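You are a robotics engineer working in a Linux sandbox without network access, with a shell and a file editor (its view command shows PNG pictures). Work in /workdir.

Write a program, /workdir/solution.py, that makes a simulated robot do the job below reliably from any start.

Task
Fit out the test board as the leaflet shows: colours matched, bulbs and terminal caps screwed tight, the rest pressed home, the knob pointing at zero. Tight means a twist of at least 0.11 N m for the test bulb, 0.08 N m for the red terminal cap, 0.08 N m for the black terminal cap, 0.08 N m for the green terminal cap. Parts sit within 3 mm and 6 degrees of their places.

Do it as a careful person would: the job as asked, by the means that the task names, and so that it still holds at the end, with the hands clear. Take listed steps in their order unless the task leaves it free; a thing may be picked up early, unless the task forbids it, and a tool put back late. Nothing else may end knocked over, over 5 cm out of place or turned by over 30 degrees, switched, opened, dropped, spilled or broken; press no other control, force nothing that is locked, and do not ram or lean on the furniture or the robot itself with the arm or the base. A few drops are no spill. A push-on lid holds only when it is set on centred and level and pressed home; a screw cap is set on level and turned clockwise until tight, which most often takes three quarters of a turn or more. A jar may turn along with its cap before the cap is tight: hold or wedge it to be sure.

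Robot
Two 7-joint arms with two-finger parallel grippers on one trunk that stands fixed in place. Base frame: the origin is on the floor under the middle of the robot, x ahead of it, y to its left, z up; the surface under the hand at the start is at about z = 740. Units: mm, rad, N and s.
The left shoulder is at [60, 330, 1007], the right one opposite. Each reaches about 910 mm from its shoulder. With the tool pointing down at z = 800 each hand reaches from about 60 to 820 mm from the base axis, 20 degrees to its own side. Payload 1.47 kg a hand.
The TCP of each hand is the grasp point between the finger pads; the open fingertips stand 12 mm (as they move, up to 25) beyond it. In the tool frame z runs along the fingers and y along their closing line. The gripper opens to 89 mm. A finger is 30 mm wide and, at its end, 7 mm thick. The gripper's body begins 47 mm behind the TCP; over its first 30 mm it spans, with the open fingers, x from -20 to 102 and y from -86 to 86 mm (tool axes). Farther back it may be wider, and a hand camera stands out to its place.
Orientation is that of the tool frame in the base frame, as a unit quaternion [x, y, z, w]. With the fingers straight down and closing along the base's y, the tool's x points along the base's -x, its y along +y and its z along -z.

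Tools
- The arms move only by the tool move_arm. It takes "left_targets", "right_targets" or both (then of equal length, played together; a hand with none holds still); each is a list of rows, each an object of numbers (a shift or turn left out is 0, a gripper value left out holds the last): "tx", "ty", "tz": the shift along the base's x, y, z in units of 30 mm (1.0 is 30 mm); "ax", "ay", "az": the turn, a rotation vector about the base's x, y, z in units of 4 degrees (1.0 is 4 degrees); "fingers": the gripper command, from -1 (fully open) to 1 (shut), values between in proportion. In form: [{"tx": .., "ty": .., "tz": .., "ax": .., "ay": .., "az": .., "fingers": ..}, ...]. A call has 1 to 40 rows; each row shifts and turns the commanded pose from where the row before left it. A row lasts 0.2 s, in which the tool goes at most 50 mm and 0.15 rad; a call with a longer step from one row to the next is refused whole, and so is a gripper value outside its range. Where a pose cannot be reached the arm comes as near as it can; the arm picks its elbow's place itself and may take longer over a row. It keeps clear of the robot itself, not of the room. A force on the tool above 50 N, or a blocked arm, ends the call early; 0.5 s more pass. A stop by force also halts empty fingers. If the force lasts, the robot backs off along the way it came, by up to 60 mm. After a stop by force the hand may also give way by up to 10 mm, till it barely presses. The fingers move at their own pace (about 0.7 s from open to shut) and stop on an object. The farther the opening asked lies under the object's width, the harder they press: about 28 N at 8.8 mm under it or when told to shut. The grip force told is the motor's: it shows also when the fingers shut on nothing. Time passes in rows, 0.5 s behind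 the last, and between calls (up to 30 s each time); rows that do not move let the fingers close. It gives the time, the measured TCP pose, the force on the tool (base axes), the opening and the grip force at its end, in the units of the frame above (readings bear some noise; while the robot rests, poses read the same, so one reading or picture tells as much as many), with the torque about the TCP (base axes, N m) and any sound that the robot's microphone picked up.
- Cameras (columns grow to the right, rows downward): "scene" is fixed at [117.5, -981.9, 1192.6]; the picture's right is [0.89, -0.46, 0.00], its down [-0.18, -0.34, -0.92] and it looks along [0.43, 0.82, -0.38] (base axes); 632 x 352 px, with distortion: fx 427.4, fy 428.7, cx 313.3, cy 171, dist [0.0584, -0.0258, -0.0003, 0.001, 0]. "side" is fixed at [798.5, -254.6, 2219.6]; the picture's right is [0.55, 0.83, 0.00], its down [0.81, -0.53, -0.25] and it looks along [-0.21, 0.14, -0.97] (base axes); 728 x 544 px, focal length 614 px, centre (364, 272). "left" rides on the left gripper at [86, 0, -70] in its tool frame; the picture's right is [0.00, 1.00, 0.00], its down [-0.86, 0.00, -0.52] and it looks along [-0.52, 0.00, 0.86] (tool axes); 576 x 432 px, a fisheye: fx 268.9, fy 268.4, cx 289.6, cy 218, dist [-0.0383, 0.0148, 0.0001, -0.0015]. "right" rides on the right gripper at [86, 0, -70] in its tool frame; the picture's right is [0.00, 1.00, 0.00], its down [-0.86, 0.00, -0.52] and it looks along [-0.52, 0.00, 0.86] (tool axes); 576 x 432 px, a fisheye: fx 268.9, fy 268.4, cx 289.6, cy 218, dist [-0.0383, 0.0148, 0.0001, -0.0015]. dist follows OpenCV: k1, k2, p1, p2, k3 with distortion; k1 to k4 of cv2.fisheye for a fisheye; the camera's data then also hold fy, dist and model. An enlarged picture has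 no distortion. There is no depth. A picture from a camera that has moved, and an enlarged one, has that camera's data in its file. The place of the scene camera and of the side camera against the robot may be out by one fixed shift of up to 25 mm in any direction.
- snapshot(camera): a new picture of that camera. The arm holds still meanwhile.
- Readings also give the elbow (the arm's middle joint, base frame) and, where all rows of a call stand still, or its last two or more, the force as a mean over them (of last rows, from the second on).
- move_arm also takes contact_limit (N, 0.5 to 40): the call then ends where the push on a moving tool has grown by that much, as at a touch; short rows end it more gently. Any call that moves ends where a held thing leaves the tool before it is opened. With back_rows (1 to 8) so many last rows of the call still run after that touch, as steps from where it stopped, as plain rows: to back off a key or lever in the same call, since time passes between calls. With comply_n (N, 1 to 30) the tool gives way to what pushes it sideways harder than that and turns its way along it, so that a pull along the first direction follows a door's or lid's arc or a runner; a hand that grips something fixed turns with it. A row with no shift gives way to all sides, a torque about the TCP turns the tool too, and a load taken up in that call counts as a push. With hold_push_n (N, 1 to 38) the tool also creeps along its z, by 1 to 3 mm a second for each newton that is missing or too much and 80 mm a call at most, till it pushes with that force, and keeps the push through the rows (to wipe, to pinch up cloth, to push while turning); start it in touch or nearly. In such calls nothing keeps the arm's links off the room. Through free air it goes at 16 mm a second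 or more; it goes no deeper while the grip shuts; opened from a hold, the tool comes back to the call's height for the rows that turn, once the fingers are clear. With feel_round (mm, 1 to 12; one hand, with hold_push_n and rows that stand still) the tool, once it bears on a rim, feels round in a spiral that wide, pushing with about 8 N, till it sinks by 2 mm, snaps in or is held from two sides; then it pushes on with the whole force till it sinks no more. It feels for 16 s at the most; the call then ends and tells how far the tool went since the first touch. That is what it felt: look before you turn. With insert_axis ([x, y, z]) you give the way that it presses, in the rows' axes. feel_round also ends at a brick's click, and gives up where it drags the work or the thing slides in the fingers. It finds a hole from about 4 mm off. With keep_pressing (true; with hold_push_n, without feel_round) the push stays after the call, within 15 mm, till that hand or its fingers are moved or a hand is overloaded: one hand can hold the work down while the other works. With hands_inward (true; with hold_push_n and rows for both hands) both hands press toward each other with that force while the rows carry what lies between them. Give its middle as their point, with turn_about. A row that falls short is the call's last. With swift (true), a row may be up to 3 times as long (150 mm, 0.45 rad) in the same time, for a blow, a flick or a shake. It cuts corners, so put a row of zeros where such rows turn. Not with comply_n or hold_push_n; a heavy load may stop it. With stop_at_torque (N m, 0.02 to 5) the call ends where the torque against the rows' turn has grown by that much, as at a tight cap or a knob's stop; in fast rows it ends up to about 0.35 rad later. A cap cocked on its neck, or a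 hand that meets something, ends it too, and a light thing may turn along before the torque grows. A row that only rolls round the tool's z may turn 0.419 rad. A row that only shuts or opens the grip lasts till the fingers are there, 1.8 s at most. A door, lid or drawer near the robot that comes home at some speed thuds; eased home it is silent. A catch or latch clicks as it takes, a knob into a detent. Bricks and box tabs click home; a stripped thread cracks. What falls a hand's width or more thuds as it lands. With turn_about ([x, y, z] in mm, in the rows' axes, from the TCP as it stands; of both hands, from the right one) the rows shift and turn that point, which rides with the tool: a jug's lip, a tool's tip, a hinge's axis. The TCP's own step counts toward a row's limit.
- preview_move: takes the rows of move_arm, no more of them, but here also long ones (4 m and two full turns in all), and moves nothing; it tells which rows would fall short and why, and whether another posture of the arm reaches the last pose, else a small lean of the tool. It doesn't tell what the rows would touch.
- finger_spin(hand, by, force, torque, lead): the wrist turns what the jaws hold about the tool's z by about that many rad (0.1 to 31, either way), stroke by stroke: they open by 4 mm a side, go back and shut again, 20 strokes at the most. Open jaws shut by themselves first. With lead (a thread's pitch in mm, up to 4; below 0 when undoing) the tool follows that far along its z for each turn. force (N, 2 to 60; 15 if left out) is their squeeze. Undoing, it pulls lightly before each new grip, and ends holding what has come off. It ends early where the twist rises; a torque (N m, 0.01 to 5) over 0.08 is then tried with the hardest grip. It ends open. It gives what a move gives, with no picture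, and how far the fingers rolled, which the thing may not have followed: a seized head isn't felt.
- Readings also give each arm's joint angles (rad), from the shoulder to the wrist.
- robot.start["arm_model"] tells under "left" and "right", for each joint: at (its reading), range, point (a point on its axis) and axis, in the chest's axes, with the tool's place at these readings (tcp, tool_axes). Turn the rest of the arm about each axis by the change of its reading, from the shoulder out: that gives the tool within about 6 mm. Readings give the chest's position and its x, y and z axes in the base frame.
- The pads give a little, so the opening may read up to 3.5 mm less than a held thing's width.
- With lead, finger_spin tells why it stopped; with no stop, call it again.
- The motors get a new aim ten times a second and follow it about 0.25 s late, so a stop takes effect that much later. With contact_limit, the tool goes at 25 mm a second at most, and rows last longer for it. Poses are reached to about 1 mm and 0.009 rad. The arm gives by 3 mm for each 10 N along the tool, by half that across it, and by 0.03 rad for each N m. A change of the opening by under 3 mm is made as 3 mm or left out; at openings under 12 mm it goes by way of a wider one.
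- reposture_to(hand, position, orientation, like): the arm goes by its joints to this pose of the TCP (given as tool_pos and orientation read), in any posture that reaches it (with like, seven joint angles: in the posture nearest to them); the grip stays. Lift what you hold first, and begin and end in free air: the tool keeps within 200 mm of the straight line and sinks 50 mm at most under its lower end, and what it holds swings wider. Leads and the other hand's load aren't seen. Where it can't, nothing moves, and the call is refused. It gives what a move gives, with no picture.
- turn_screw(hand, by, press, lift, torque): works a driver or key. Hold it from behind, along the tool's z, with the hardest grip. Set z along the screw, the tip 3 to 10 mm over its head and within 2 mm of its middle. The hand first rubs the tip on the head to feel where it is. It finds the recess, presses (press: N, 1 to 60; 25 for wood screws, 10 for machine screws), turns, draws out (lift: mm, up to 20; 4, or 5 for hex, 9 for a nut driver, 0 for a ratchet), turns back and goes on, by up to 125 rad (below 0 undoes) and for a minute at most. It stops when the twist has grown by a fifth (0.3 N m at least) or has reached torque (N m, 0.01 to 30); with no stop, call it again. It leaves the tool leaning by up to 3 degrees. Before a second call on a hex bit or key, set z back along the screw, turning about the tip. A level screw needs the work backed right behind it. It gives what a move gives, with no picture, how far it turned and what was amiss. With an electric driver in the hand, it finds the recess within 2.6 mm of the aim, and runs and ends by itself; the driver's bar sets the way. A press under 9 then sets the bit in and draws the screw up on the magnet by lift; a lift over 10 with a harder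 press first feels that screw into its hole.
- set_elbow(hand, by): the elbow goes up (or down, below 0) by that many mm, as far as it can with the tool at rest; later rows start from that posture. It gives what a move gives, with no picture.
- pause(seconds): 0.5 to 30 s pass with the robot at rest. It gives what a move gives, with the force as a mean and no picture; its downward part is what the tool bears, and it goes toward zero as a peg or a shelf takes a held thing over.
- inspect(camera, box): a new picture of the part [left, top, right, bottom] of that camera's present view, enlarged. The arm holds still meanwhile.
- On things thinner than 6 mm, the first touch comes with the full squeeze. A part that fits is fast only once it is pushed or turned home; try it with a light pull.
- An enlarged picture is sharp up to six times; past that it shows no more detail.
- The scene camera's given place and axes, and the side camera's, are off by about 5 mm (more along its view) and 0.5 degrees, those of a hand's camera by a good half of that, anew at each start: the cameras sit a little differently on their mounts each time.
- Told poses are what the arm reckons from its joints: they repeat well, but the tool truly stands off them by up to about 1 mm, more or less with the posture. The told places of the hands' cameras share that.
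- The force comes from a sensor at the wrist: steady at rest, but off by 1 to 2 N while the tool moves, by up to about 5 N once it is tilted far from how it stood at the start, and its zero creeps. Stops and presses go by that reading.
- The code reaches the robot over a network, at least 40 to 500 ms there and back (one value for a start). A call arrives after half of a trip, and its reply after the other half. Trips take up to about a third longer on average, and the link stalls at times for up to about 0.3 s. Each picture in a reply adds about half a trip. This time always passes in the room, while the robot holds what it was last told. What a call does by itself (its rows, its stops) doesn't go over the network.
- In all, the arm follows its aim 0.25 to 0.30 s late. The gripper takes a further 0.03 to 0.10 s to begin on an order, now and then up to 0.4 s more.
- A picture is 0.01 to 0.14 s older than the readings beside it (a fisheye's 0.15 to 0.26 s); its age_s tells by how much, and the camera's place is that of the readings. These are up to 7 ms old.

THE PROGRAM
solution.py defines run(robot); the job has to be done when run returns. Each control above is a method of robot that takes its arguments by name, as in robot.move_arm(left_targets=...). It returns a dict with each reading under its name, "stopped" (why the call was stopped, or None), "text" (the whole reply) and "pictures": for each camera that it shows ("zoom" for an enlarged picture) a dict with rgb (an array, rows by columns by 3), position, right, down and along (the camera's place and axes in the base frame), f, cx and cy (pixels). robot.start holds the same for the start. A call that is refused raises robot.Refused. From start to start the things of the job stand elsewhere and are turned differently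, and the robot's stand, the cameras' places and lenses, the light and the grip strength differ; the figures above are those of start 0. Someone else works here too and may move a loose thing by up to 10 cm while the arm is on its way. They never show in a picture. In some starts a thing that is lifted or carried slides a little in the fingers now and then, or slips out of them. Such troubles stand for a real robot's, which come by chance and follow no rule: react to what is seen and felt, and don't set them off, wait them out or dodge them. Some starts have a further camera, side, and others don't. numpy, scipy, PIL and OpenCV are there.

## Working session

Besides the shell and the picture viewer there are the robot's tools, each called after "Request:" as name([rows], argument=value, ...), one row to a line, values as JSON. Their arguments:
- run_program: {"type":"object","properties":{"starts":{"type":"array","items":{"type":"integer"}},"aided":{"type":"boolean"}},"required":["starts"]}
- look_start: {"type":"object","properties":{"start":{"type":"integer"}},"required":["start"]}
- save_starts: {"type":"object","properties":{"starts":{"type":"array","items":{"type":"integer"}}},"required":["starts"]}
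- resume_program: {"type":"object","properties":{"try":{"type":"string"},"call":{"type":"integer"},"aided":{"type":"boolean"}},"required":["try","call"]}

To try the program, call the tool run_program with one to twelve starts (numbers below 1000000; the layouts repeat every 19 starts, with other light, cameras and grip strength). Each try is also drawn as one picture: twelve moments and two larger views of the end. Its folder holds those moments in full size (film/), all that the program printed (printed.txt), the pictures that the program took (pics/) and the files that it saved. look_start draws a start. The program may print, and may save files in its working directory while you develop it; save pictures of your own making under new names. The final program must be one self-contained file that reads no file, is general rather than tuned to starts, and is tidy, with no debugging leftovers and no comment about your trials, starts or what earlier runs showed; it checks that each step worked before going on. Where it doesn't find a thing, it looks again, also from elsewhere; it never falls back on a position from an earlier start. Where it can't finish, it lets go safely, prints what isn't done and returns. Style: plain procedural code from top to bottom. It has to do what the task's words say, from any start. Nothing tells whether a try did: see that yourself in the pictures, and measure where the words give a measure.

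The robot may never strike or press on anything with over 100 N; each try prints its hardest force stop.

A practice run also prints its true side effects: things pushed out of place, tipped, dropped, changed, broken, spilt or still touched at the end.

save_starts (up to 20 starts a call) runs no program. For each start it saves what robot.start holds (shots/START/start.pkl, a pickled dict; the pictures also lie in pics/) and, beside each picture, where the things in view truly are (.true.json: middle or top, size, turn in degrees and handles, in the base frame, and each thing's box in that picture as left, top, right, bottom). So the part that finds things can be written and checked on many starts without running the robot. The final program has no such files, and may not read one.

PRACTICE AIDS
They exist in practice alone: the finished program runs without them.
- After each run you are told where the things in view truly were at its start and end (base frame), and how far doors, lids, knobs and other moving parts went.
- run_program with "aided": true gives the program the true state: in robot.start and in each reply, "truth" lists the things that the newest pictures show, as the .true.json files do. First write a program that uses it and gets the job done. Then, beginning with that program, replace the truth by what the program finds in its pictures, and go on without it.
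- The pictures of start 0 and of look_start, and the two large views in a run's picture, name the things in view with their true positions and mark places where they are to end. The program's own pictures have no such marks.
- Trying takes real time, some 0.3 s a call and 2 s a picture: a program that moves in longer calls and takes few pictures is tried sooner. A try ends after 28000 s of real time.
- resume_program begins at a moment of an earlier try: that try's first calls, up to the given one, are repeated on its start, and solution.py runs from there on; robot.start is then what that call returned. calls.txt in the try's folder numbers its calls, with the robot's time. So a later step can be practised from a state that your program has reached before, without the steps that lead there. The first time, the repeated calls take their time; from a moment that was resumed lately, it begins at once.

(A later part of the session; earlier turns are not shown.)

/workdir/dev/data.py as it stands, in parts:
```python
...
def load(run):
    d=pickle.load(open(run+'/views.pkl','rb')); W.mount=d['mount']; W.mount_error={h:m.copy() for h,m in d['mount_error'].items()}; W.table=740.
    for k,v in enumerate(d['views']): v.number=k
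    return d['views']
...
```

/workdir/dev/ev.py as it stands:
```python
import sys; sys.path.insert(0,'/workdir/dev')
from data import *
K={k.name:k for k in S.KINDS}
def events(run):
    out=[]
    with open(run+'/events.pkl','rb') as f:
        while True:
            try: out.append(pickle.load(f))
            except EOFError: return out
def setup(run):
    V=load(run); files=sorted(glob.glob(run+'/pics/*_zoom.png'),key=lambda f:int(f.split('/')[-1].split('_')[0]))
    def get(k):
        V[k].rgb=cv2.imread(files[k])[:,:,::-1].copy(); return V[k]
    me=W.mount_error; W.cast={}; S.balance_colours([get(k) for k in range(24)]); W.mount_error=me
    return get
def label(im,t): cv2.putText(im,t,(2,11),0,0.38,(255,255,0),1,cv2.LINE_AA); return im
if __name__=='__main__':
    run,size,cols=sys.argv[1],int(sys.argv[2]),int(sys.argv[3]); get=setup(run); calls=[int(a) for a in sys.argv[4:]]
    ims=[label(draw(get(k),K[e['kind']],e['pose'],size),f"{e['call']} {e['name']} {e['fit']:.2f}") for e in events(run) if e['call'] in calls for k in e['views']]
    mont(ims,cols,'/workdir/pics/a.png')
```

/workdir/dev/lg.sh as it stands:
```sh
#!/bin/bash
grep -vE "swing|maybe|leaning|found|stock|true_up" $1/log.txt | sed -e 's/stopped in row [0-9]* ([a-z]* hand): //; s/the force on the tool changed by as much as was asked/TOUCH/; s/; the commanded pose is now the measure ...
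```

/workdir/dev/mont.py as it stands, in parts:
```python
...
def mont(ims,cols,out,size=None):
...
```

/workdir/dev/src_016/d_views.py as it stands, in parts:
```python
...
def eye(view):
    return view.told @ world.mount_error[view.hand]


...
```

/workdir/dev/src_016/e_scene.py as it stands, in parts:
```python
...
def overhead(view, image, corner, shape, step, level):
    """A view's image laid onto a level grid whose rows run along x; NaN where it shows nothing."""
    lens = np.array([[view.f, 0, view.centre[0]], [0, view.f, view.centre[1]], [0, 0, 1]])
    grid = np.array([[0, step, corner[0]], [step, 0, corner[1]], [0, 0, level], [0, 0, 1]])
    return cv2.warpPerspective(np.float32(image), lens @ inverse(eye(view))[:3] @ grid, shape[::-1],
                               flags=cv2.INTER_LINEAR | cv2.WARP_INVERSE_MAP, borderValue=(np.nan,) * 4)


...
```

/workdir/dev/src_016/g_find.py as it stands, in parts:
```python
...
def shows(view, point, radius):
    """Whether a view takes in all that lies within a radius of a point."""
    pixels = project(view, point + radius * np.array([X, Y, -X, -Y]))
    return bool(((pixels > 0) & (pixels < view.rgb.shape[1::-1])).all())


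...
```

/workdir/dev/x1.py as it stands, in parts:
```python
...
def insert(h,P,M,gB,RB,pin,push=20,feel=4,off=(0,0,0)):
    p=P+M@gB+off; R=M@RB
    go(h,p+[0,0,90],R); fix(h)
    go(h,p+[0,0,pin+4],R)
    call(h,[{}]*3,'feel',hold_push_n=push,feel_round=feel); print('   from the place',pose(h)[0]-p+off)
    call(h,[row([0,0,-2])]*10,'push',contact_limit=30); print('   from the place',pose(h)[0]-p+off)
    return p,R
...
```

Request:
resume_program(try="016_start28", call=80)

```text
start 28: the program ran to its end; ended at 178 s after 6 calls; force stops 0; side effects: tb fuse1 is still touched; picture: runs/017_start28/film.png
truly, at the start (base frame, mm): test bulb middle [586.0, 373.0, 759.0], turned 166.0 degrees; test bulb middle [710.0, 185.0, 782.0], turned -90.0 degrees; fuse carrier middle [662.0, -323.0, 752.0], turned -21.0 degrees; fuse carrier middle [459.0, -184.0, 752.0], turned -6.0 degrees; black capacitor middle [570.0, 131.0, 752.0], turned 87.0 degrees; shorting link middle [820.0, 228.0, 746.0], turned -123.0 degrees; yellow capacitor middle [627.0, 129.0, 753.0], turned 116.0 degrees; shorting link middle [846.0, 157.0, 746.0], turned 150.0 degrees; blue capacitor middle [450.0, 113.0, 755.0], turned -2.0 degrees; shorting link middle [766.0, 117.0, 746.0], turned -109.0 degrees; red capacitor middle [412.0, 39.0, 756.0], turned 105.0 degrees; shorting link middle [836.0, 70.0, 746.0], turned 149.0 degrees; regulator knob middle [598.0, -436.0, 749.0], turned -74.0 degrees; orange lens middle [469.0, -288.0, 748.0], turned -107.0 degrees; green lens middle [442.0, -328.0, 748.0], turned -145.0 degrees; red terminal cap middle [516.0, -332.0, 749.0], turned -114.0 degrees
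truly, at the end (base frame, mm): test bulb middle [586.0, 373.0, 759.0], turned 166.0 degrees; test bulb middle [710.0, 185.0, 782.0], turned -90.0 degrees; fuse carrier middle [662.0, -323.0, 752.0], turned -21.0 degrees; fuse carrier middle [428.0, -7.0, 920.0], turned 90.0 degrees; black capacitor middle [570.0, 131.0, 752.0], turned 87.0 degrees; shorting link middle [820.0, 228.0, 746.0], turned -123.0 degrees; yellow capacitor middle [627.0, 129.0, 753.0], turned 116.0 degrees; shorting link middle [846.0, 157.0, 746.0], turned 150.0 degrees; blue capacitor middle [450.0, 113.0, 755.0], turned -2.0 degrees; shorting link middle [766.0, 117.0, 746.0], turned -109.0 degrees; red capacitor middle [412.0, 39.0, 756.0], turned 105.0 degrees; shorting link middle [836.0, 70.0, 746.0], turned 149.0 degrees; regulator knob middle [598.0, -436.0, 749.0], turned -74.0 degrees; orange lens middle [469.0, -288.0, 748.0], turned -107.0 degrees; green lens middle [442.0, -328.0, 748.0], turned -145.0 degrees; red terminal cap middle [516.0, -332.0, 749.0], turned -114.0 degrees
from [ 0.73  0.22  0.08  2.22 -1.83  0.25 -1.27] to [ 0.38  0.44 -0.2   2.11 -1.75 -1.05 -2.42]
whole it found no way there; nothing moved
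0.25 None [ 0.   -0.   -0.    0.    0.01  0.   -0.  ] [433.7 -68.1 855.8]
0.5 None [-0.01  0.    0.01 -0.   -0.   -0.   -0.  ] [428.4 -48.8 858.9]
0.75 None [-0.02  0.    0.02 -0.01 -0.02  0.    0.02] [426.9 -23.6 881.7]
1.0 None [-0.03 -0.    0.03 -0.   -0.01  0.01  0.01] [428.1  11.7 919.4]
back it found no way there; nothing moved [-0.38  0.22 -0.25 -0.11  0.07 -1.29 -1.14]
cpu 1
```

Request:
resume_program(try="016_start29", call=118)

```text
start 29: the program ran to its end; ended at 244 s after 6 calls; force stops 0; side effects: tb fuse1 is still touched; picture: runs/018_start29/film.png
truly, at the start (base frame, mm): test bulb middle [510.0, 325.0, 782.0], turned -90.0 degrees; test bulb middle [591.0, 153.0, 759.0], turned 43.0 degrees; fuse carrier middle [572.0, -285.0, 752.0], turned -84.0 degrees; fuse carrier middle [602.0, -135.0, 752.0], turned 12.0 degrees; black capacitor middle [373.0, 154.0, 752.0], turned -27.0 degrees; shorting link middle [413.0, 407.0, 746.0], turned -75.0 degrees; yellow capacitor middle [675.0, 285.0, 753.0], turned -142.0 degrees; shorting link middle [240.0, 315.0, 746.0], turned -78.0 degrees; blue capacitor middle [596.0, 261.0, 755.0], turned -93.0 degrees; shorting link middle [263.0, 35.0, 746.0], turned 40.0 degrees; red capacitor middle [232.0, 418.0, 756.0], turned -84.0 degrees; shorting link middle [501.0, 178.0, 746.0], turned 38.0 degrees; regulator knob middle [351.0, -394.0, 749.0], turned 79.0 degrees; orange lens middle [245.0, -166.0, 748.0], turned -135.0 degrees; green lens middle [613.0, -365.0, 748.0], turned 129.0 degrees; red terminal cap middle [278.0, -370.0, 749.0], turned -97.0 degrees
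truly, at the end (base frame, mm): test bulb middle [510.0, 325.0, 782.0], turned -90.0 degrees; test bulb middle [591.0, 153.0, 759.0], turned 43.0 degrees; fuse carrier middle [497.0, -145.0, 796.0], turned -90.0 degrees; fuse carrier middle [527.0, -65.0, 900.0], turned -170.0 degrees; black capacitor middle [373.0, 154.0, 752.0], turned -27.0 degrees; shorting link middle [413.0, 407.0, 746.0], turned -75.0 degrees; yellow capacitor middle [675.0, 285.0, 753.0], turned -142.0 degrees; shorting link middle [240.0, 315.0, 746.0], turned -78.0 degrees; blue capacitor middle [596.0, 261.0, 755.0], turned -93.0 degrees; shorting link middle [263.0, 35.0, 746.0], turned 40.0 degrees; red capacitor middle [232.0, 418.0, 756.0], turned -84.0 degrees; shorting link middle [501.0, 178.0, 746.0], turned 38.0 degrees; regulator knob middle [351.0, -394.0, 749.0], turned 79.0 degrees; orange lens middle [245.0, -166.0, 748.0], turned -135.0 degrees; green lens middle [613.0, -365.0, 748.0], turned 129.0 degrees; red terminal cap middle [278.0, -370.0, 749.0], turned -97.0 degrees
from [-0.22  0.63  0.73  1.54 -0.39  1.28 -2.76] to [ 0.24  0.04  0.16  2.37 -1.66  0.07 -1.85]
whole it found no way there; nothing moved
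0.25 None [ 0.01 -0.   -0.01  0.    0.01 -0.   -0.  ] [ 629.8 -151.   891.7]
0.5 None [ 0.  0. -0. -0.  0.  0.  0.] [ 637.8 -135.2  912.2]
0.75 None [-0.    0.    0.   -0.   -0.    0.    0.01] [ 598.6 -100.6  920. ]
1.0 None [-0.13  0.    0.13 -0.   -0.01  0.    0.  ] [511.8 -74.7 905.3]
back it found no way there; nothing moved [ 0.33 -0.59 -0.45  0.83 -1.28 -1.21  0.91]
cpu 1
```

Request:
resume_program(try="016_start33", call=174)

```text
start 33: the program ran to its end; ended at 334 s after 6 calls; force stops 0; side effects: tb bulb0 is still touched; picture: runs/019_start33/film.png
truly, at the start (base frame, mm): test bulb middle [719.0, 430.0, 759.0], turned 6.0 degrees; test bulb middle [679.0, 299.0, 758.0], turned -49.0 degrees; fuse carrier middle [652.0, -396.0, 754.0], turned -126.0 degrees; fuse carrier middle [561.0, -314.0, 752.0], turned -115.0 degrees; black capacitor middle [661.0, 256.0, 776.0], turned -160.0 degrees; shorting link middle [518.0, 166.0, 746.0], turned -114.0 degrees; yellow capacitor middle [382.0, -159.0, 753.0], turned 72.0 degrees; shorting link middle [680.0, 175.0, 746.0], turned 110.0 degrees; blue capacitor middle [415.0, 161.0, 755.0], turned -151.0 degrees; shorting link middle [333.0, 245.0, 746.0], turned -36.0 degrees; red capacitor middle [358.0, 79.0, 756.0], turned -7.0 degrees; shorting link middle [395.0, 420.0, 746.0], turned -110.0 degrees; regulator knob middle [561.0, -407.0, 749.0], turned -61.0 degrees; orange lens middle [607.0, -518.0, 748.0], turned -158.0 degrees; green lens middle [472.0, -593.0, 748.0], turned 92.0 degrees; red terminal cap middle [476.0, -267.0, 749.0], turned 6.0 degrees
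truly, at the end (base frame, mm): test bulb middle [433.0, -25.0, 940.0], turned 120.0 degrees; test bulb middle [704.0, 308.0, 759.0], turned -8.0 degrees; fuse carrier middle [596.0, -200.0, 796.0], turned 90.0 degrees; fuse carrier middle [596.0, -145.0, 796.0], turned 90.0 degrees; black capacitor middle [654.0, 378.0, 777.0], turned -135.0 degrees; shorting link middle [518.0, 166.0, 746.0], turned -114.0 degrees; yellow capacitor middle [382.0, -159.0, 753.0], turned 72.0 degrees; shorting link middle [680.0, 175.0, 746.0], turned 110.0 degrees; blue capacitor middle [415.0, 161.0, 755.0], turned -151.0 degrees; shorting link middle [333.0, 245.0, 746.0], turned -36.0 degrees; red capacitor middle [358.0, 79.0, 756.0], turned -7.0 degrees; shorting link middle [395.0, 420.0, 746.0], turned -110.0 degrees; regulator knob middle [561.0, -407.0, 749.0], turned -61.0 degrees; orange lens middle [607.0, -518.0, 748.0], turned -158.0 degrees; green lens middle [472.0, -593.0, 748.0], turned 92.0 degrees; red terminal cap middle [476.0, -267.0, 749.0], turned 6.0 degrees
from [-0.01  1.01 -0.09  0.89 -0.1   1.33 -1.04] to [ 0.75 -0.05 -0.24  2.37  1.13  0.73  1.23]
whole it found no way there; nothing moved
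0.25 None [-0.01 -0.    0.02  0.   -0.02 -0.01  0.01] [702.6 244.7 863.7]
0.5 None [ 0.01  0.   -0.01 -0.    0.    0.    0.  ] [631.4 121.  901.4]
0.75 None [-0.06 -0.    0.06  0.   -0.02 -0.01  0.01] [538.2  41.4 927.3]
1.0 None [-0.17  0.01  0.16 -0.    0.01  0.01 -0.01] [432.3   8.3 930.5]
back it found no way there; nothing moved [ 0.59 -1.05  0.01  1.48  1.24 -0.59  2.25]
cpu 1
```

View /workdir/runs/016_start33/film.png

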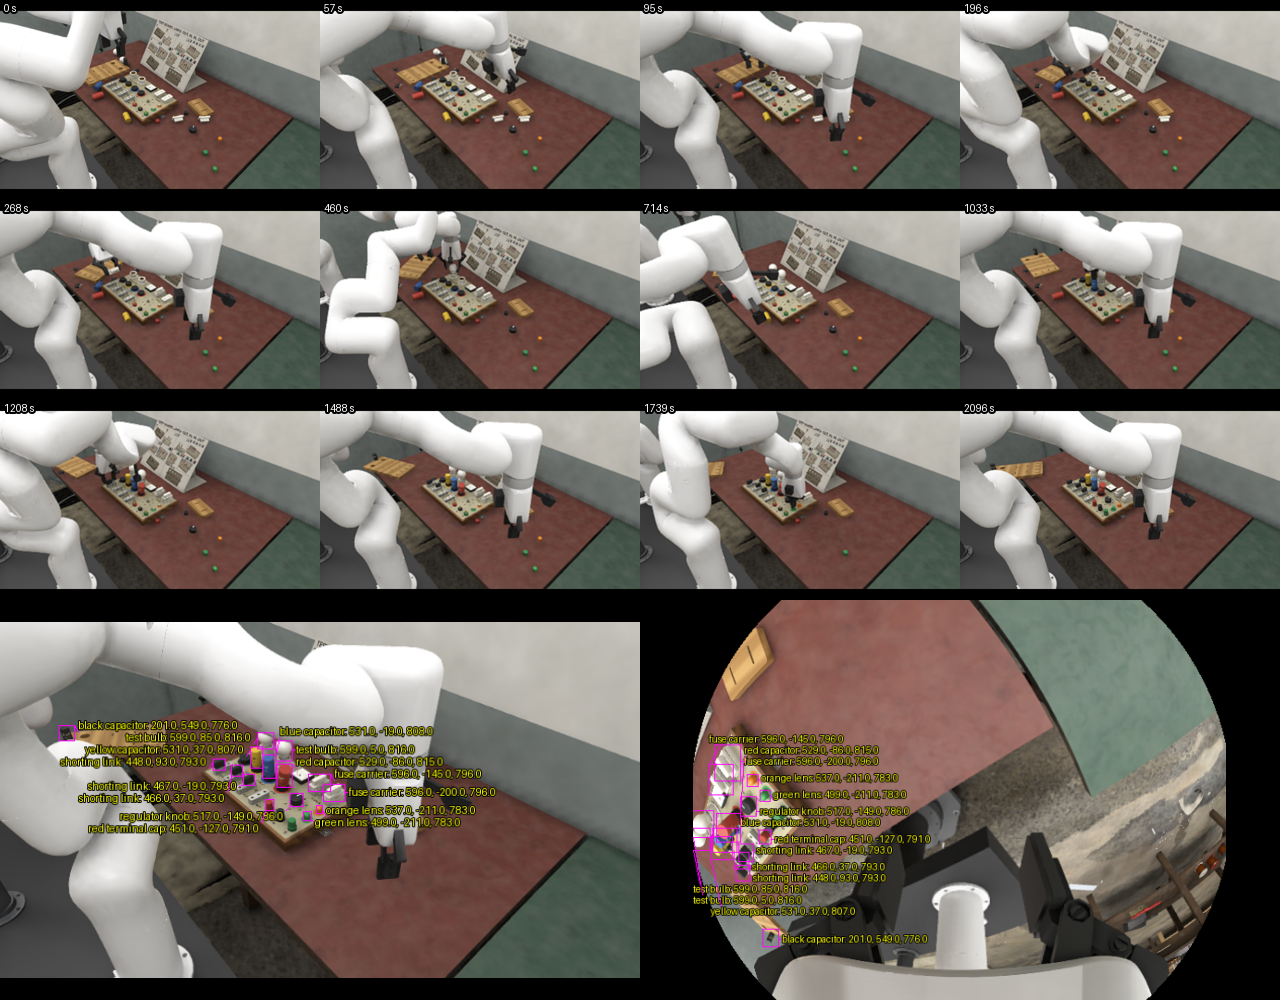

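```bash
cd /workdir && python3 dev/topview.py 14; bash dev/lg.sh runs/016_start33 | grep -v "sink\|eased" | grep -E "PICK|PUT|SET|hover|table|stopped|TOUCH" | cut -c1-170 | head -100
```

```text
[50 67] table 296.00 996.00 -658.00 542.00 leaflet [ 738.38 -186. 762.07 228. ] racks [array([517.09, 280.98, 284.63, 165.63]), array([ 700.76, -335.82, 104.52, 139.07])]
[70 105] table 296.00 994.00 -654.00 544.00 leaflet [ 734.86 -184. 764.21 232. ] racks [array([516.53, 283.19, 285.36, 168.22]), array([ 699.73, -333.74, 103.39, 137.52])
[70 105] PICK fuse right carry [ 560.65 -314.41 751.83] cost 21.08 z [ 0.04 0.09 -0.99] w 54.00 72.00
[73 139] hover fuse fit 1.07 1.33 moved [-0.07 -0.58 0.01] [ 0. -0. 0.04]
[77 148] PUT fuse right [352.85 -78.94 753.43] z [ 0.05 -0.09 -0.99]
[82 161] right {cl4} [349.6 -73.7 765.6] F [-0.3, -0.2, 1.0] w 53.90 TOUCH
[84 164] PICK fuse left side [350. -74. 751.58] cost 11.89 z [ 0.15 -0.27 -0.95] w 54.00 72.00
[88 173] hover fuse fit 1.07 1.38 moved [-0.09 -0.16 0.16] [ 0. 0.1 -0.18]
[102 199] SET fuse right [ 596.76 -145.23 789.75] cost 0.25
[117 224] right {cl4} [ 596.9 -145. 838.7] F [0.0, -0.2, 0.5] w 0.00 TOUCH
[120 227] PICK fuse right carry [ 651.39 -396.22 754.22] cost 22.22 z [-0.01 -0.02 -1. ] w 54.00 72.00
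[123 230] hover fuse fit 0.99 1.17 moved [ 0.05 -1.72 -0.1 ] [-0.04 0.04 -0.11]
[127 239] PUT fuse right [352.85 -69.06 753.43] z [-0.05 -0.09 -0.99]
[131 249] right {cl4} [349. -76.7 767.4] F [0.0, -0.6, 1.0] w 53.90 TOUCH
[133 252] PICK fuse left side [350. -74. 751.58] cost 12.43 z [ 0.15 0.27 -0.95] w 54.00 72.00
[136 257] hover fuse fit 0.99 1.37 moved [0.04 0.5 0.21] [ 0.03 -0.09 -0.13]
[150 283] SET fuse right [ 596.69 -200.23 789.75] cost 0.27
[165 309] right {cl4} [ 596.7 -200.3 838.5] F [-0.2, 0.1, 0.1] w 0.00 TOUCH
[168 312] PICK bulb left side [717.95 431.12 759.56] cost 11.07 z [-0.1 0.16 -0.98] w 26.00 44.00
[171 317] hover bulb fit 1.33 0.89 moved [ 0.31 0.32 -0.04] [-0.16 -0.15 0.14]
[174 326] SETBACK the left hand was stopped on its way
[174 326] SETBACK the left hand was stopped on its way
[174 326] SETBACK the left hand was stopped on its way
[175 326] PUT bulb left [368.3 -35.7 752.54] z [-0.1 0.17 -0.98]
[180 339] left {cl4} [365.4 -33. 769.6] F [0.4, -0.3, 0.0] w 25.50 TOUCH
[182 342] PICK bulb left side [350. -4. 759.66] cost 10.12 z [-0.1 0.17 -0.98] w 26.00 44.00
[185 345] hover bulb fit 1.33 0.85 moved [ 2.26 1.34 -0.31] [-0.32 -0.13 -1.96]
[199 370] SET bulb right [599.04 84.77 778.25] cost 0.45
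[218 482] > finger_spin right {'by': 22, 'force': 15, 'torque': 0.15, 'lead': 3.6} [599.6 85.4 849.3] F [-0.3, 0.6, 0.2] w 64.00 fingers rolled: 0.017 | strokes: 2 | stop
[221 490] right {cl4} [599.4 84.9 878.1] F [0.0, 0.0, 1.0] w 0.00 TOUCH
[224 493] PICK bulb left carry [678.72 299.71 759.55] cost 25.55 z [-0. -0.02 -1. ] w 45.27 57.27
[228 500] hover bulb fit 1.11 0.07 moved [ 1.16 0.74 -0.03] [-0.02 -0.01 1.22]
[228 500] SETBACK the bulb is not where it was
[236 511] PICK bulb left side [704.64 308.59 759.84] cost 10.39 z [ 0. 0.19 -0.98] w 26.00 44.00
[239 518] hover bulb fit 1.15 0.77 moved [-0.54 -1.3 -0.4 ] [-0.76 0.17 -0.27]
[254 547] SET bulb right [598.95 4.77 778.25] cost 0.01
[270 643] > finger_spin right {'by': 22, 'force': 15, 'torque': 0.15, 'lead': 3.6} [599.1 5.5 848.8] F [0.2, 0.0, 0.4] w 64.90 fingers rolled: 17.767 | strokes: 8 | stopp
[273 651] right {cl4} [599.1 4.6 877.9] F [0.4, -0.2, 1.2] w 0.00 TOUCH
[428 874] PICK yellow capacitor left side [ 381.77 -159.27 753.79] cost 23.52 z [-0. -0. -1.] w 27.00 32.00
[432 885] hover yellow capacitor fit 1.08 1.08 moved [-3.02 1.91 0.4 ] [0.91 1.89 0.31]
[437 896] SETBACK the yellow capacitor could not be gripped
[444 904] PICK yellow capacitor left side [ 351.79 -120.21 753.42] cost 7.50 z [-0. 0.01 -1. ] w 27.00 45.00
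[447 910] hover yellow capacitor fit 1.13 1.19 moved [ 0.08 -0.22 0.22] [ 1.87 -9.7 -0.18]
[461 937] SET yellow capacitor right [530.98 36.85 785.85] cost 0.04
[479 966] right {cl4} [531.9 37. 864.6] F [0.3, 0.2, 1.8] w 0.00 TOUCH
[489 978] PICK blue capacitor right side [414.68 160.6 754.75] cost 10.96 z [ 0. 0. -1.] w 30.00 42.00
[492 981] hover blue capacitor fit 1.24 1.47 moved [ 0.01 -0.16 0.21] [-3.72 -1.55 -0.38]
[505 1006] SET blue capacitor left [530.92 -19.15 785.85] cost 0.19
[521 1033] left {cl4} [532.1 -19.3 862.3] F [-0.4, -0.1, 0.1] w 0.00 TOUCH
[524 1036] PICK red capacitor right side [358.16 79.06 756.19] cost 7.82 z [-0. 0. -1.] w 32.00 50.00
[527 1043] hover red capacitor fit 1.24 1.40 moved [ 0.18 -0.22 0.46] [ 2.12 -1.09 0.02]
[541 1070] SET red capacitor left [530.85 -75.15 785.85] cost 0.21
[569 1127] left {cl4} [531.1 -74.9 874.8] F [-0.4, -0.2, 0.2] w 0.00 TOUCH
[579 1140] SETBACK the red capacitor is not fast in its seat
[586 1150] PICK link right side [333.04 245.41 745.93] cost 9.15 z [ 0. -0. -1.] w 29.00 47.00
[591 1160] hover link fit 1.34 1.59 moved [-0.11 0.86 0. ] [-0.11 -0.15 -0.25]
[605 1186] SET link left [447.55 92.96 788.15] cost 0.21
[623 1214] left {cl4} [447.4 92.5 835.5] F [-0.2, 0.3, 0.2] w 0.00 TOUCH
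[631 1224] PICK link left side [680.53 174.82 745.92] cost 9.19 z [-0. -0. -1.] w 29.00 47.00
[637 1234] hover link fit 1.38 1.54 moved [ 0.27 -0.74 -0.11] [0.25 0.03 0.16]
[651 1261] SET link right [466.48 36.93 788.15] cost 0.17
[669 1289] right {cl4} [466.3 37. 835.9] F [0.1, 0.4, 1.7] w 0.00 TOUCH
[679 1301] PICK link left side [380.08 430.14 745.73] cost 15.02 z [-0. -0. -1.] w 29.00 47.00
[681 1305] hover link fit 0.93 0.05 moved [ 0.53 -0.25 -0.01] [-0.01 -0.02 -0.9 ]
[681 1305] SETBACK the link is not where it was
[688 1315] PICK link right carry [316.52 438.88 745.75] cost 36.03 z [-0.11 0.58 -0.81] w 29.00 47.00
[692 1323] hover link fit 1.01 1.43 moved [ 1.1 -0.03 0.06] [0.03 0.06 0.51]
[693 1326] right {cl5} [318.7 433. 785.6] F [-1.3, 0.3, 3.0] w 46.90 TOUCH
[695 1329] SETBACK the link could not be gripped
[704 1341] PICK link right carry [316.3 438.56 745.78] cost 36.35 z [-0.12 0.58 -0.81] w 29.00 47.00
[709 1352] hover link fit 1.19 1.12 moved [-0.65 2.66 0.04] [-0.48 -0.17 -0.34]
[710 1356] right {cl5} [317.2 433.6 786.1] F [-1.2, 0.7, 2.8] w 46.90 TOUCH
[712 1359] SETBACK the link could not be gripped
[721 1372] PICK link left carry [314.34 437.82 745.87] cost 37.91 z [ 0.09 -0.4 -0.91] w 29.00 47.00
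[724 1377] hover link fit 0.99 1.40 moved [-1.3 0.1 -0.2] [-0.34 -0.14 0.43]
[725 1381] left {cl5} [310.7 449.2 785. ] F [-1.4, -0.1, 0.6] w 47.30 TOUCH
[727 1384] SETBACK the link could not be gripped
[734 1392] PICK link right carry [311.22 437.02 746.06] cost 36.14 z [-0.15 0.57 -0.81] w 29.00 47.00
[739 1403] hover link fit 0.87 1.28 moved [-2.47 -1.79 -0.06] [-0.1 -0.1 0.78]
[740 1407] right {cl5} [311.3 427.6 785.6] F [-0.2, -0.3, 2.6] w 47.30 TOUCH
[742 1410] SETBACK the link could not be gripped
[751 1422] PICK link right carry [306.47 435.78 746. ] cost 36.36 z [-0.18 0.56 -0.81] w 29.00 47.00
[756 1433] hover link fit 0.93 0.91 moved [-3.1 -1.7 -0.21] [-0.51 -0.23 0.14]
[757 1436] right {cl5} [306. 427.1 785.8] F [-1.1, 0.1, 2.5] w 46.90 TOUCH
[759 1439] SETBACK the link could not be gripped
[768 1453] PICK link right carry [301.45 433.36 745.85] cost 36.20 z [-0.21 0.55 -0.81] w 29.00 47.00
[773 1464] hover link fit 0.88 1.08 moved [-0.61 -1.63 -0.17] [-0.03 -0.08 0.78]
[774 1467] right {cl5} [304.2 425.3 785.9] F [-1.0, -0.1, 1.4] w 46.40 TOUCH
[776 1470] SETBACK the link could not be gripped
[785 1482] PICK link right carry [297.15 431.87 745.81] cost 36.47 z [-0.24 0.54 -0.81] w 29.00 47.00
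[790 1493] hover link fit 0.84 0.20 moved [ 0.82 -1.68 -0.08] [0.02 0.06 7.44]
[790 1493] SETBACK the link is not where it was
[799 1507] PICK link left carry [517.98 166.52 745.87] cost 38.38 z [-0.17 -0.37 -0.91] w 29.00 43.00
[802 1512] hover link fit 1.01 1.29 moved [-0.77 -1.23 0.04] [-0.04 0.02 -0.04]
[806 1520] PUT link left [364. 155. 745.75] z [-0. 0.41 -0.91]
[810 1529] left {cl4} [363.9 145.5 771. ] F [-0.2, 1.1, -0.5] w 28.80 TOUCH
[812 1532] PICK link right side [364. 150. 745.75] cost 8.84 z [-0. -0. -1.] w 29.00 47.00
[817 1541] hover link fit 1.01 1.57 moved [ 0.92 -2.82 0.03] [0.2 0.02 0.05]
[831 1568] SET link left [466.42 -19.07 788.15] cost 0.17
[849 1597] left {cl4} [467.5 -19.5 835.5] F [-0.6, 0.3, 0.1] w 0.00 TOUCH
```

View /workdir/pics/a.png

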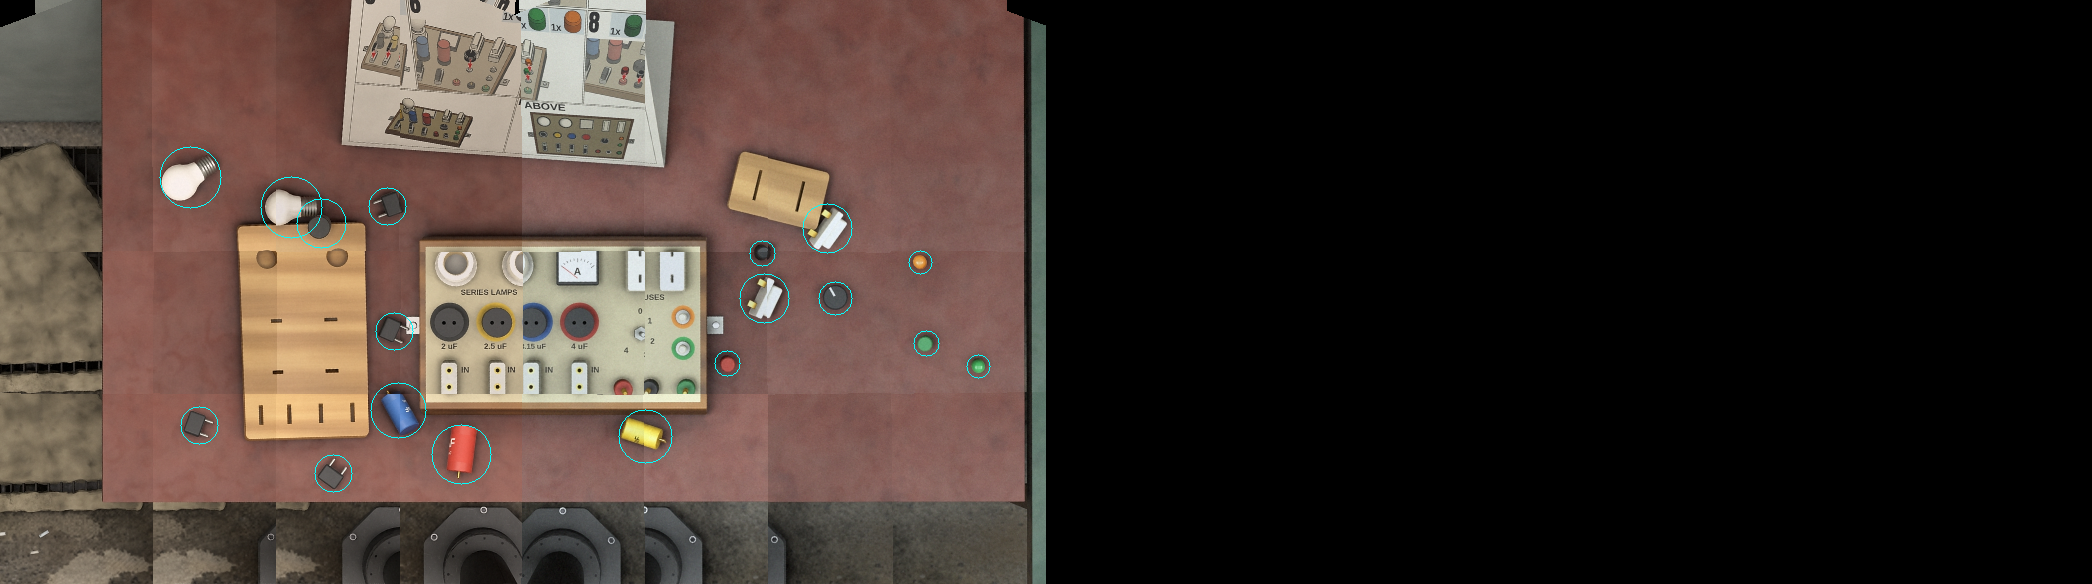

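```bash
cd /workdir && ls runs/016_start33/film runs/019_start33/film; cat > /tmp/t.py <<'E'
import sys; sys.path.insert(0,'/workdir/dev')
from ev import *
run='runs/016_start33'; get=setup(run); V=load(run); ims=[]
corner=np.array([280.,120]); shape=(250,240)
for k,v in enumerate(V):
    if S.shows(v,np.array([640.,300,756]),30) and S.eye(v)[2,3]>900 and len(ims)<24 and v.f<1200:
        v=get(k); a=np.nan_to_num(S.overhead(v,v.rgb,corner,shape,2,756)).astype(np.uint8)[::-1,::-1].copy()
        ims.append(label(a,f"call {v.call}"))
mont(ims,8,'/workdir/pics/a.png')
E
python3 /tmp/t.py; awk 'NR%20==0' runs/016_start33/calls.txt | head -24 | awk '{printf "%s:%s ",$1,$2}'
```

```text
runs/016_start33/film:
00_0s.png
01_57s.png
02_95s.png
03_196s.png
04_268s.png
05_460s.png
06_714s.png
07_1033s.png
08_1208s.png
09_1488s.png
10_1739s.png
11_2096s.png

runs/019_start33/film:
00_0s.png
01_20s.png
02_43s.png
03_64s.png
04_83s.png
05_102s.png
06_144s.png
07_173s.png
08_206s.png
09_242s.png
10_283s.png
11_334s.png
20:30.0 40:54.6 60:86.5 80:156.9 100:198.9 120:227.3 140:268.2 160:298.9 180:338.8 200:372.4 220:484.6 240:523.2 260:558.6 280:662.3 300:689.3 320:717.0 340:750.9 360:776.7 380:809.7 400:836.6 420:862.8 440:900.0 460:936.7 480:967.0 Traceback (most recent call last):
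  File "/tmp/t.py", line 6, in <module>
    if S.shows(v,np.array([640.,300,756]),30) and S.eye(v)[2,3]>900 and len(ims)<24 and v.f<1200:
       ~~~~~~~^^^^^^^^^^^^^^^^^^^^^^^^^^^^^^^
  File "/workdir/solution.py", line 1088, in shows
    return bool(((pixels > 0) & (pixels < view.rgb.shape[1::-1])).all())
                                          ^^^^^^^^
AttributeError: 'types.SimpleNamespace' object has no attribute 'rgb'
```

View /workdir/pics/a.png

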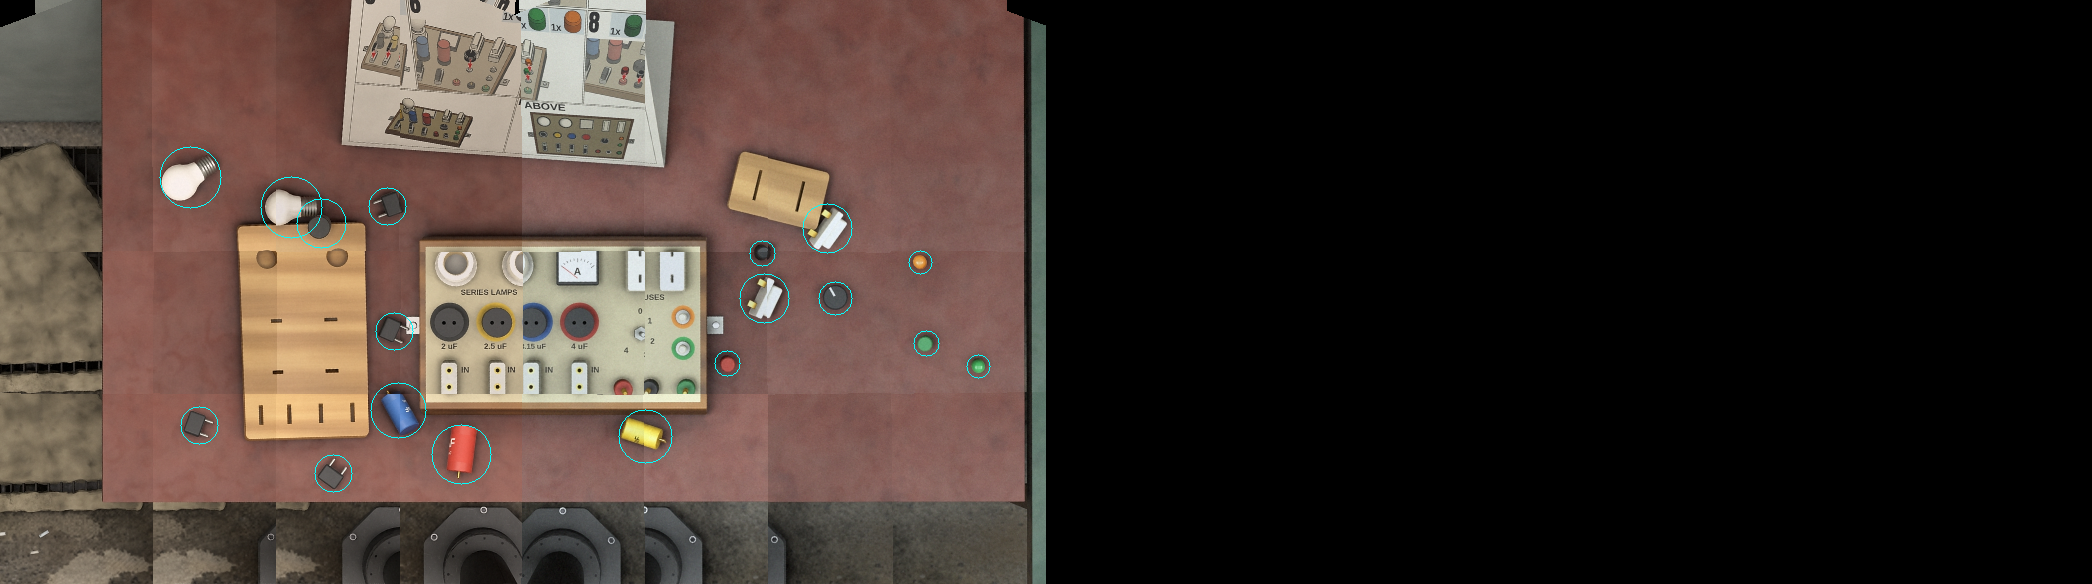

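```bash
cd /workdir && cat > /tmp/t.py <<'E'
import sys; sys.path.insert(0,'/workdir/dev')
from ev import *
run='runs/016_start33'; get=setup(run); V=load(run); ims=[]
T={int(l.split()[0]):l.split()[1] for l in open(run+'/calls.txt') if l[0].isdigit()}
corner=np.array([280.,120]); shape=(250,240)
for k,v in enumerate(V):
    if S.eye(v)[2,3]>900 and len(ims)<16 and np.linalg.norm(S.eye(v)[:2,3]-[640,300])<260:
        v=get(k)
        if not S.shows(v,np.array([640.,300,756]),10): continue
        a=np.nan_to_num(S.overhead(v,v.rgb,corner,shape,2,756)).astype(np.uint8)[::-1,::-1].copy()
        ims.append(label(a,f"call {v.call} t {T.get(v.call)}"))
mont(ims,8,'/workdir/pics/a.png')
E
python3 /tmp/t.py
```

```text
(no output)
```

View /workdir/pics/a.png

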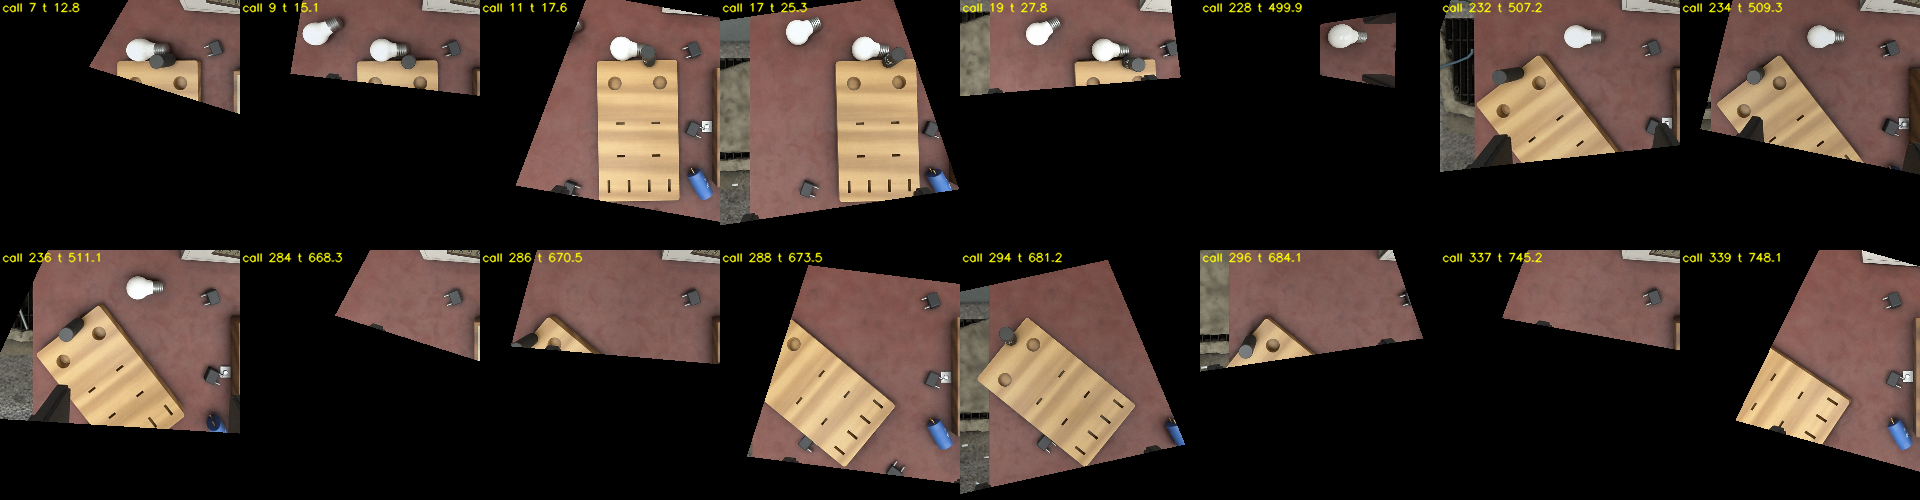

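```bash
cd /workdir && bash dev/lg.sh runs/016_start33 | awk -F'[][ ]' '($2>=428 && $2<=437) || ($2>=527 && $2<=580)' | cut -c1-160; python3 dev/ev.py runs/016_start33 380 5 432 527 $(grep "grip red cap" runs/016_start33/log.txt | awk -F'[][ ]' '{print $2}')
```

```text
[428 874] pins [ 8.76 -1.84] 2
[428 874] pins [ 7.64 -1.16] 2
[428 874] pins [ 3.8 -1.81] 2
[428 874] PICK yellow capacitor left side [ 381.77 -159.27 753.79] cost 23.52 z [-0. -0. -1.] w 27.00 32.00
[432 885] pins [2.28 0.69] 2
[432 885] hover yellow capacitor fit 1.08 1.08 moved [-3.02 1.91 0.4 ] [0.91 1.89 0.31]
[434 892] left {cl5} [ 374.5 -168.9 769.9] F [0.1, 0.3, -0.7] w 34.80 
[437 896] SETBACK the yellow capacitor could not be gripped
[527 1043] pins [3.79 0.32] 2
[527 1043] hover red capacitor fit 1.24 1.40 moved [ 0.18 -0.22 0.46] [ 2.12 -1.09 0.02]
[528 1048] right {cl5} [349.4 79.1 772.8] F [0.6, -0.1, 1.2] w 49.30 
[530 1051] PASS red capacitor right side
[535 1060] pins [ 8.58 -1.48] -2
[535 1060] grip red capacitor right 2 fit 0.98 foot moved [-0.52 -0.18 0.56] turned [ 2.03 0.2 -0.06] 
[536 1066] left {cl5} [429.8 42. 954.5] F [-0.9, -1.4, -0.7] w 49.90 
[541 1070] pins [ 2.92 -0.46] 12
[541 1070] grip red capacitor left 2 fit 1.10 foot moved [-0.15 -0.1 0.16] turned [ 0.17 0.08 -12.3 ] 
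[541 1070] SET red capacitor left [530.85 -75.15 785.85] cost 0.21
[544 1076] grip red capacitor left 1 fit 1.03 foot moved [0.05 0.4 0.16] turned [-0.15 0.1 -0.01] 
[545 1080] left {cl5} [531.2 -73.9 854.6] F [-0.3, -0.1, -0.2] w 31.90 
[545 1080] over [ 0.07 0.36 11.64]
[546 1081] sink 2.50 [-0.13 0.26 12.14] F [-1.6 0. 0. ] []
[547 1082] sink 2.50 [-0.33 -0.64 11.84] F [-2.6 0.3 3.2] []
[548 1084] sink 4.00 [-0.63 -0.34 11.84] F [-2. 0. 7.4] []
[549 1085] sink 4.00 [-1.03 -0.34 12.04] F [-2.2 1.3 12.3] []
[550 1086] sink 4.00 [-1.43 -0.04 12.04] F [-1.7 0.9 16.8] []
[551 1087] sink 4.00 [-1.53 0.56 11.94] F [-2. 1.6 21.9] []
[552 1089] sink 3.49 [-1.83 0.86 11.94] F [-2.1 1.9 26.5] []
[553 1090] eased [-2.53 0.76 12.34] F [-0.3 0.5 -0.4] []
[554 1107] left {push10, feel2} [529.9 -75.7 852. ] F [3.3, 1.2, 7.7] w 31.90 went: [-0.1, -1.5, -0.5]
[554 1107] felt [-1.23 -1.44 9.04] []
[555 1108] sink 2.50 [ 0.2 -0.2 11.54] F [-1.4 0.2 3.5] []
[556 1110] sink 4.00 [-0.3 -0.2 11.54] F [-0.5 -0.4 8.3] []
[557 1111] sink 4.00 [-0.9 -1.4 11.14] F [-1.4 -1.2 12.2] []
[558 1112] sink 4.00 [-1.5 -2.4 10.84] F [-0.7 -2.5 15.2] []
[559 1114] sink 4.00 [-2.2 -4.3 9.84] F [-0.9 -4.2 18.5] []
[560 1115] sink 4.00 [-3. -7. 7.84] F [-0.2 -6.5 19.8] []
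[561 1116] sink 4.00 [ -3.5 -10.1 5.34] F [-0.3 -8.2 20.9] []
[562 1117] sink 4.00 [ -3.6 -11.3 2.94] F [-1.6 -6.2 22.4] []
[563 1119] sink 3.06 [ -3.4 -10.9 0.64] F [-2.7 -3.6 24.7] []
[564 1120] eased [ -2.4 -11.4 0.24] F [ 2. -1.3 -1.9] []
[565 1120] grip red capacitor left 1 fit 0.77 foot moved [-14.78 -0.33 -7.54] turned [ 0.63 -17.05 0.34] SLID
[569 1127] left {cl4} [531.1 -74.9 874.8] F [-0.4, -0.2, 0.2] w 0.00 TOUCH
[569 1127] touch at 8.19 []
[570 1128] sink 4.00 [-0.55 -0.05 10.89] F [-0.3 -0.2 4.3] []
[571 1130] sink 4.00 [-0.25 0.15 10.79] F [-0.7 -0.2 9. ] []
[572 1131] sink 4.00 [-0.05 0.15 10.69] F [-1.1 1.2 14. ] []
[573 1132] sink 4.00 [-0.35 0.25 10.59] F [-1.1 1.3 18.3] []
[574 1134] sink 4.00 [-0.85 0.35 10.49] F [-1.4 1.6 21.9] []
[575 1135] sink 4.00 [ 0.05 0.55 10.39] F [-1.8 1.5 28.4] []
[576 1136] left {pushnp.float64(36.400000000000006)} [530.9 -74.5 873.9] F [-2.5, 2.7, 35.7] w 0.00 
[576 1136] sink 4.00 [ 0.05 0.65 10.29] F [-2.1 2.9 35.5] []
[577 1137] left {push38} [529.6 -74.3 873.9] F [-3.0, 2.7, 37.9] w 0.00 
[577 1137] sink 2.12 [-1.25 0.85 10.29] F [-2.6 2.9 37.7] []
[578 1139] eased [-1.05 0.85 10.79] F [-0.3 0.2 3.6] []
[579 1140] SETBACK the red capacitor is not fast in its seat
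```

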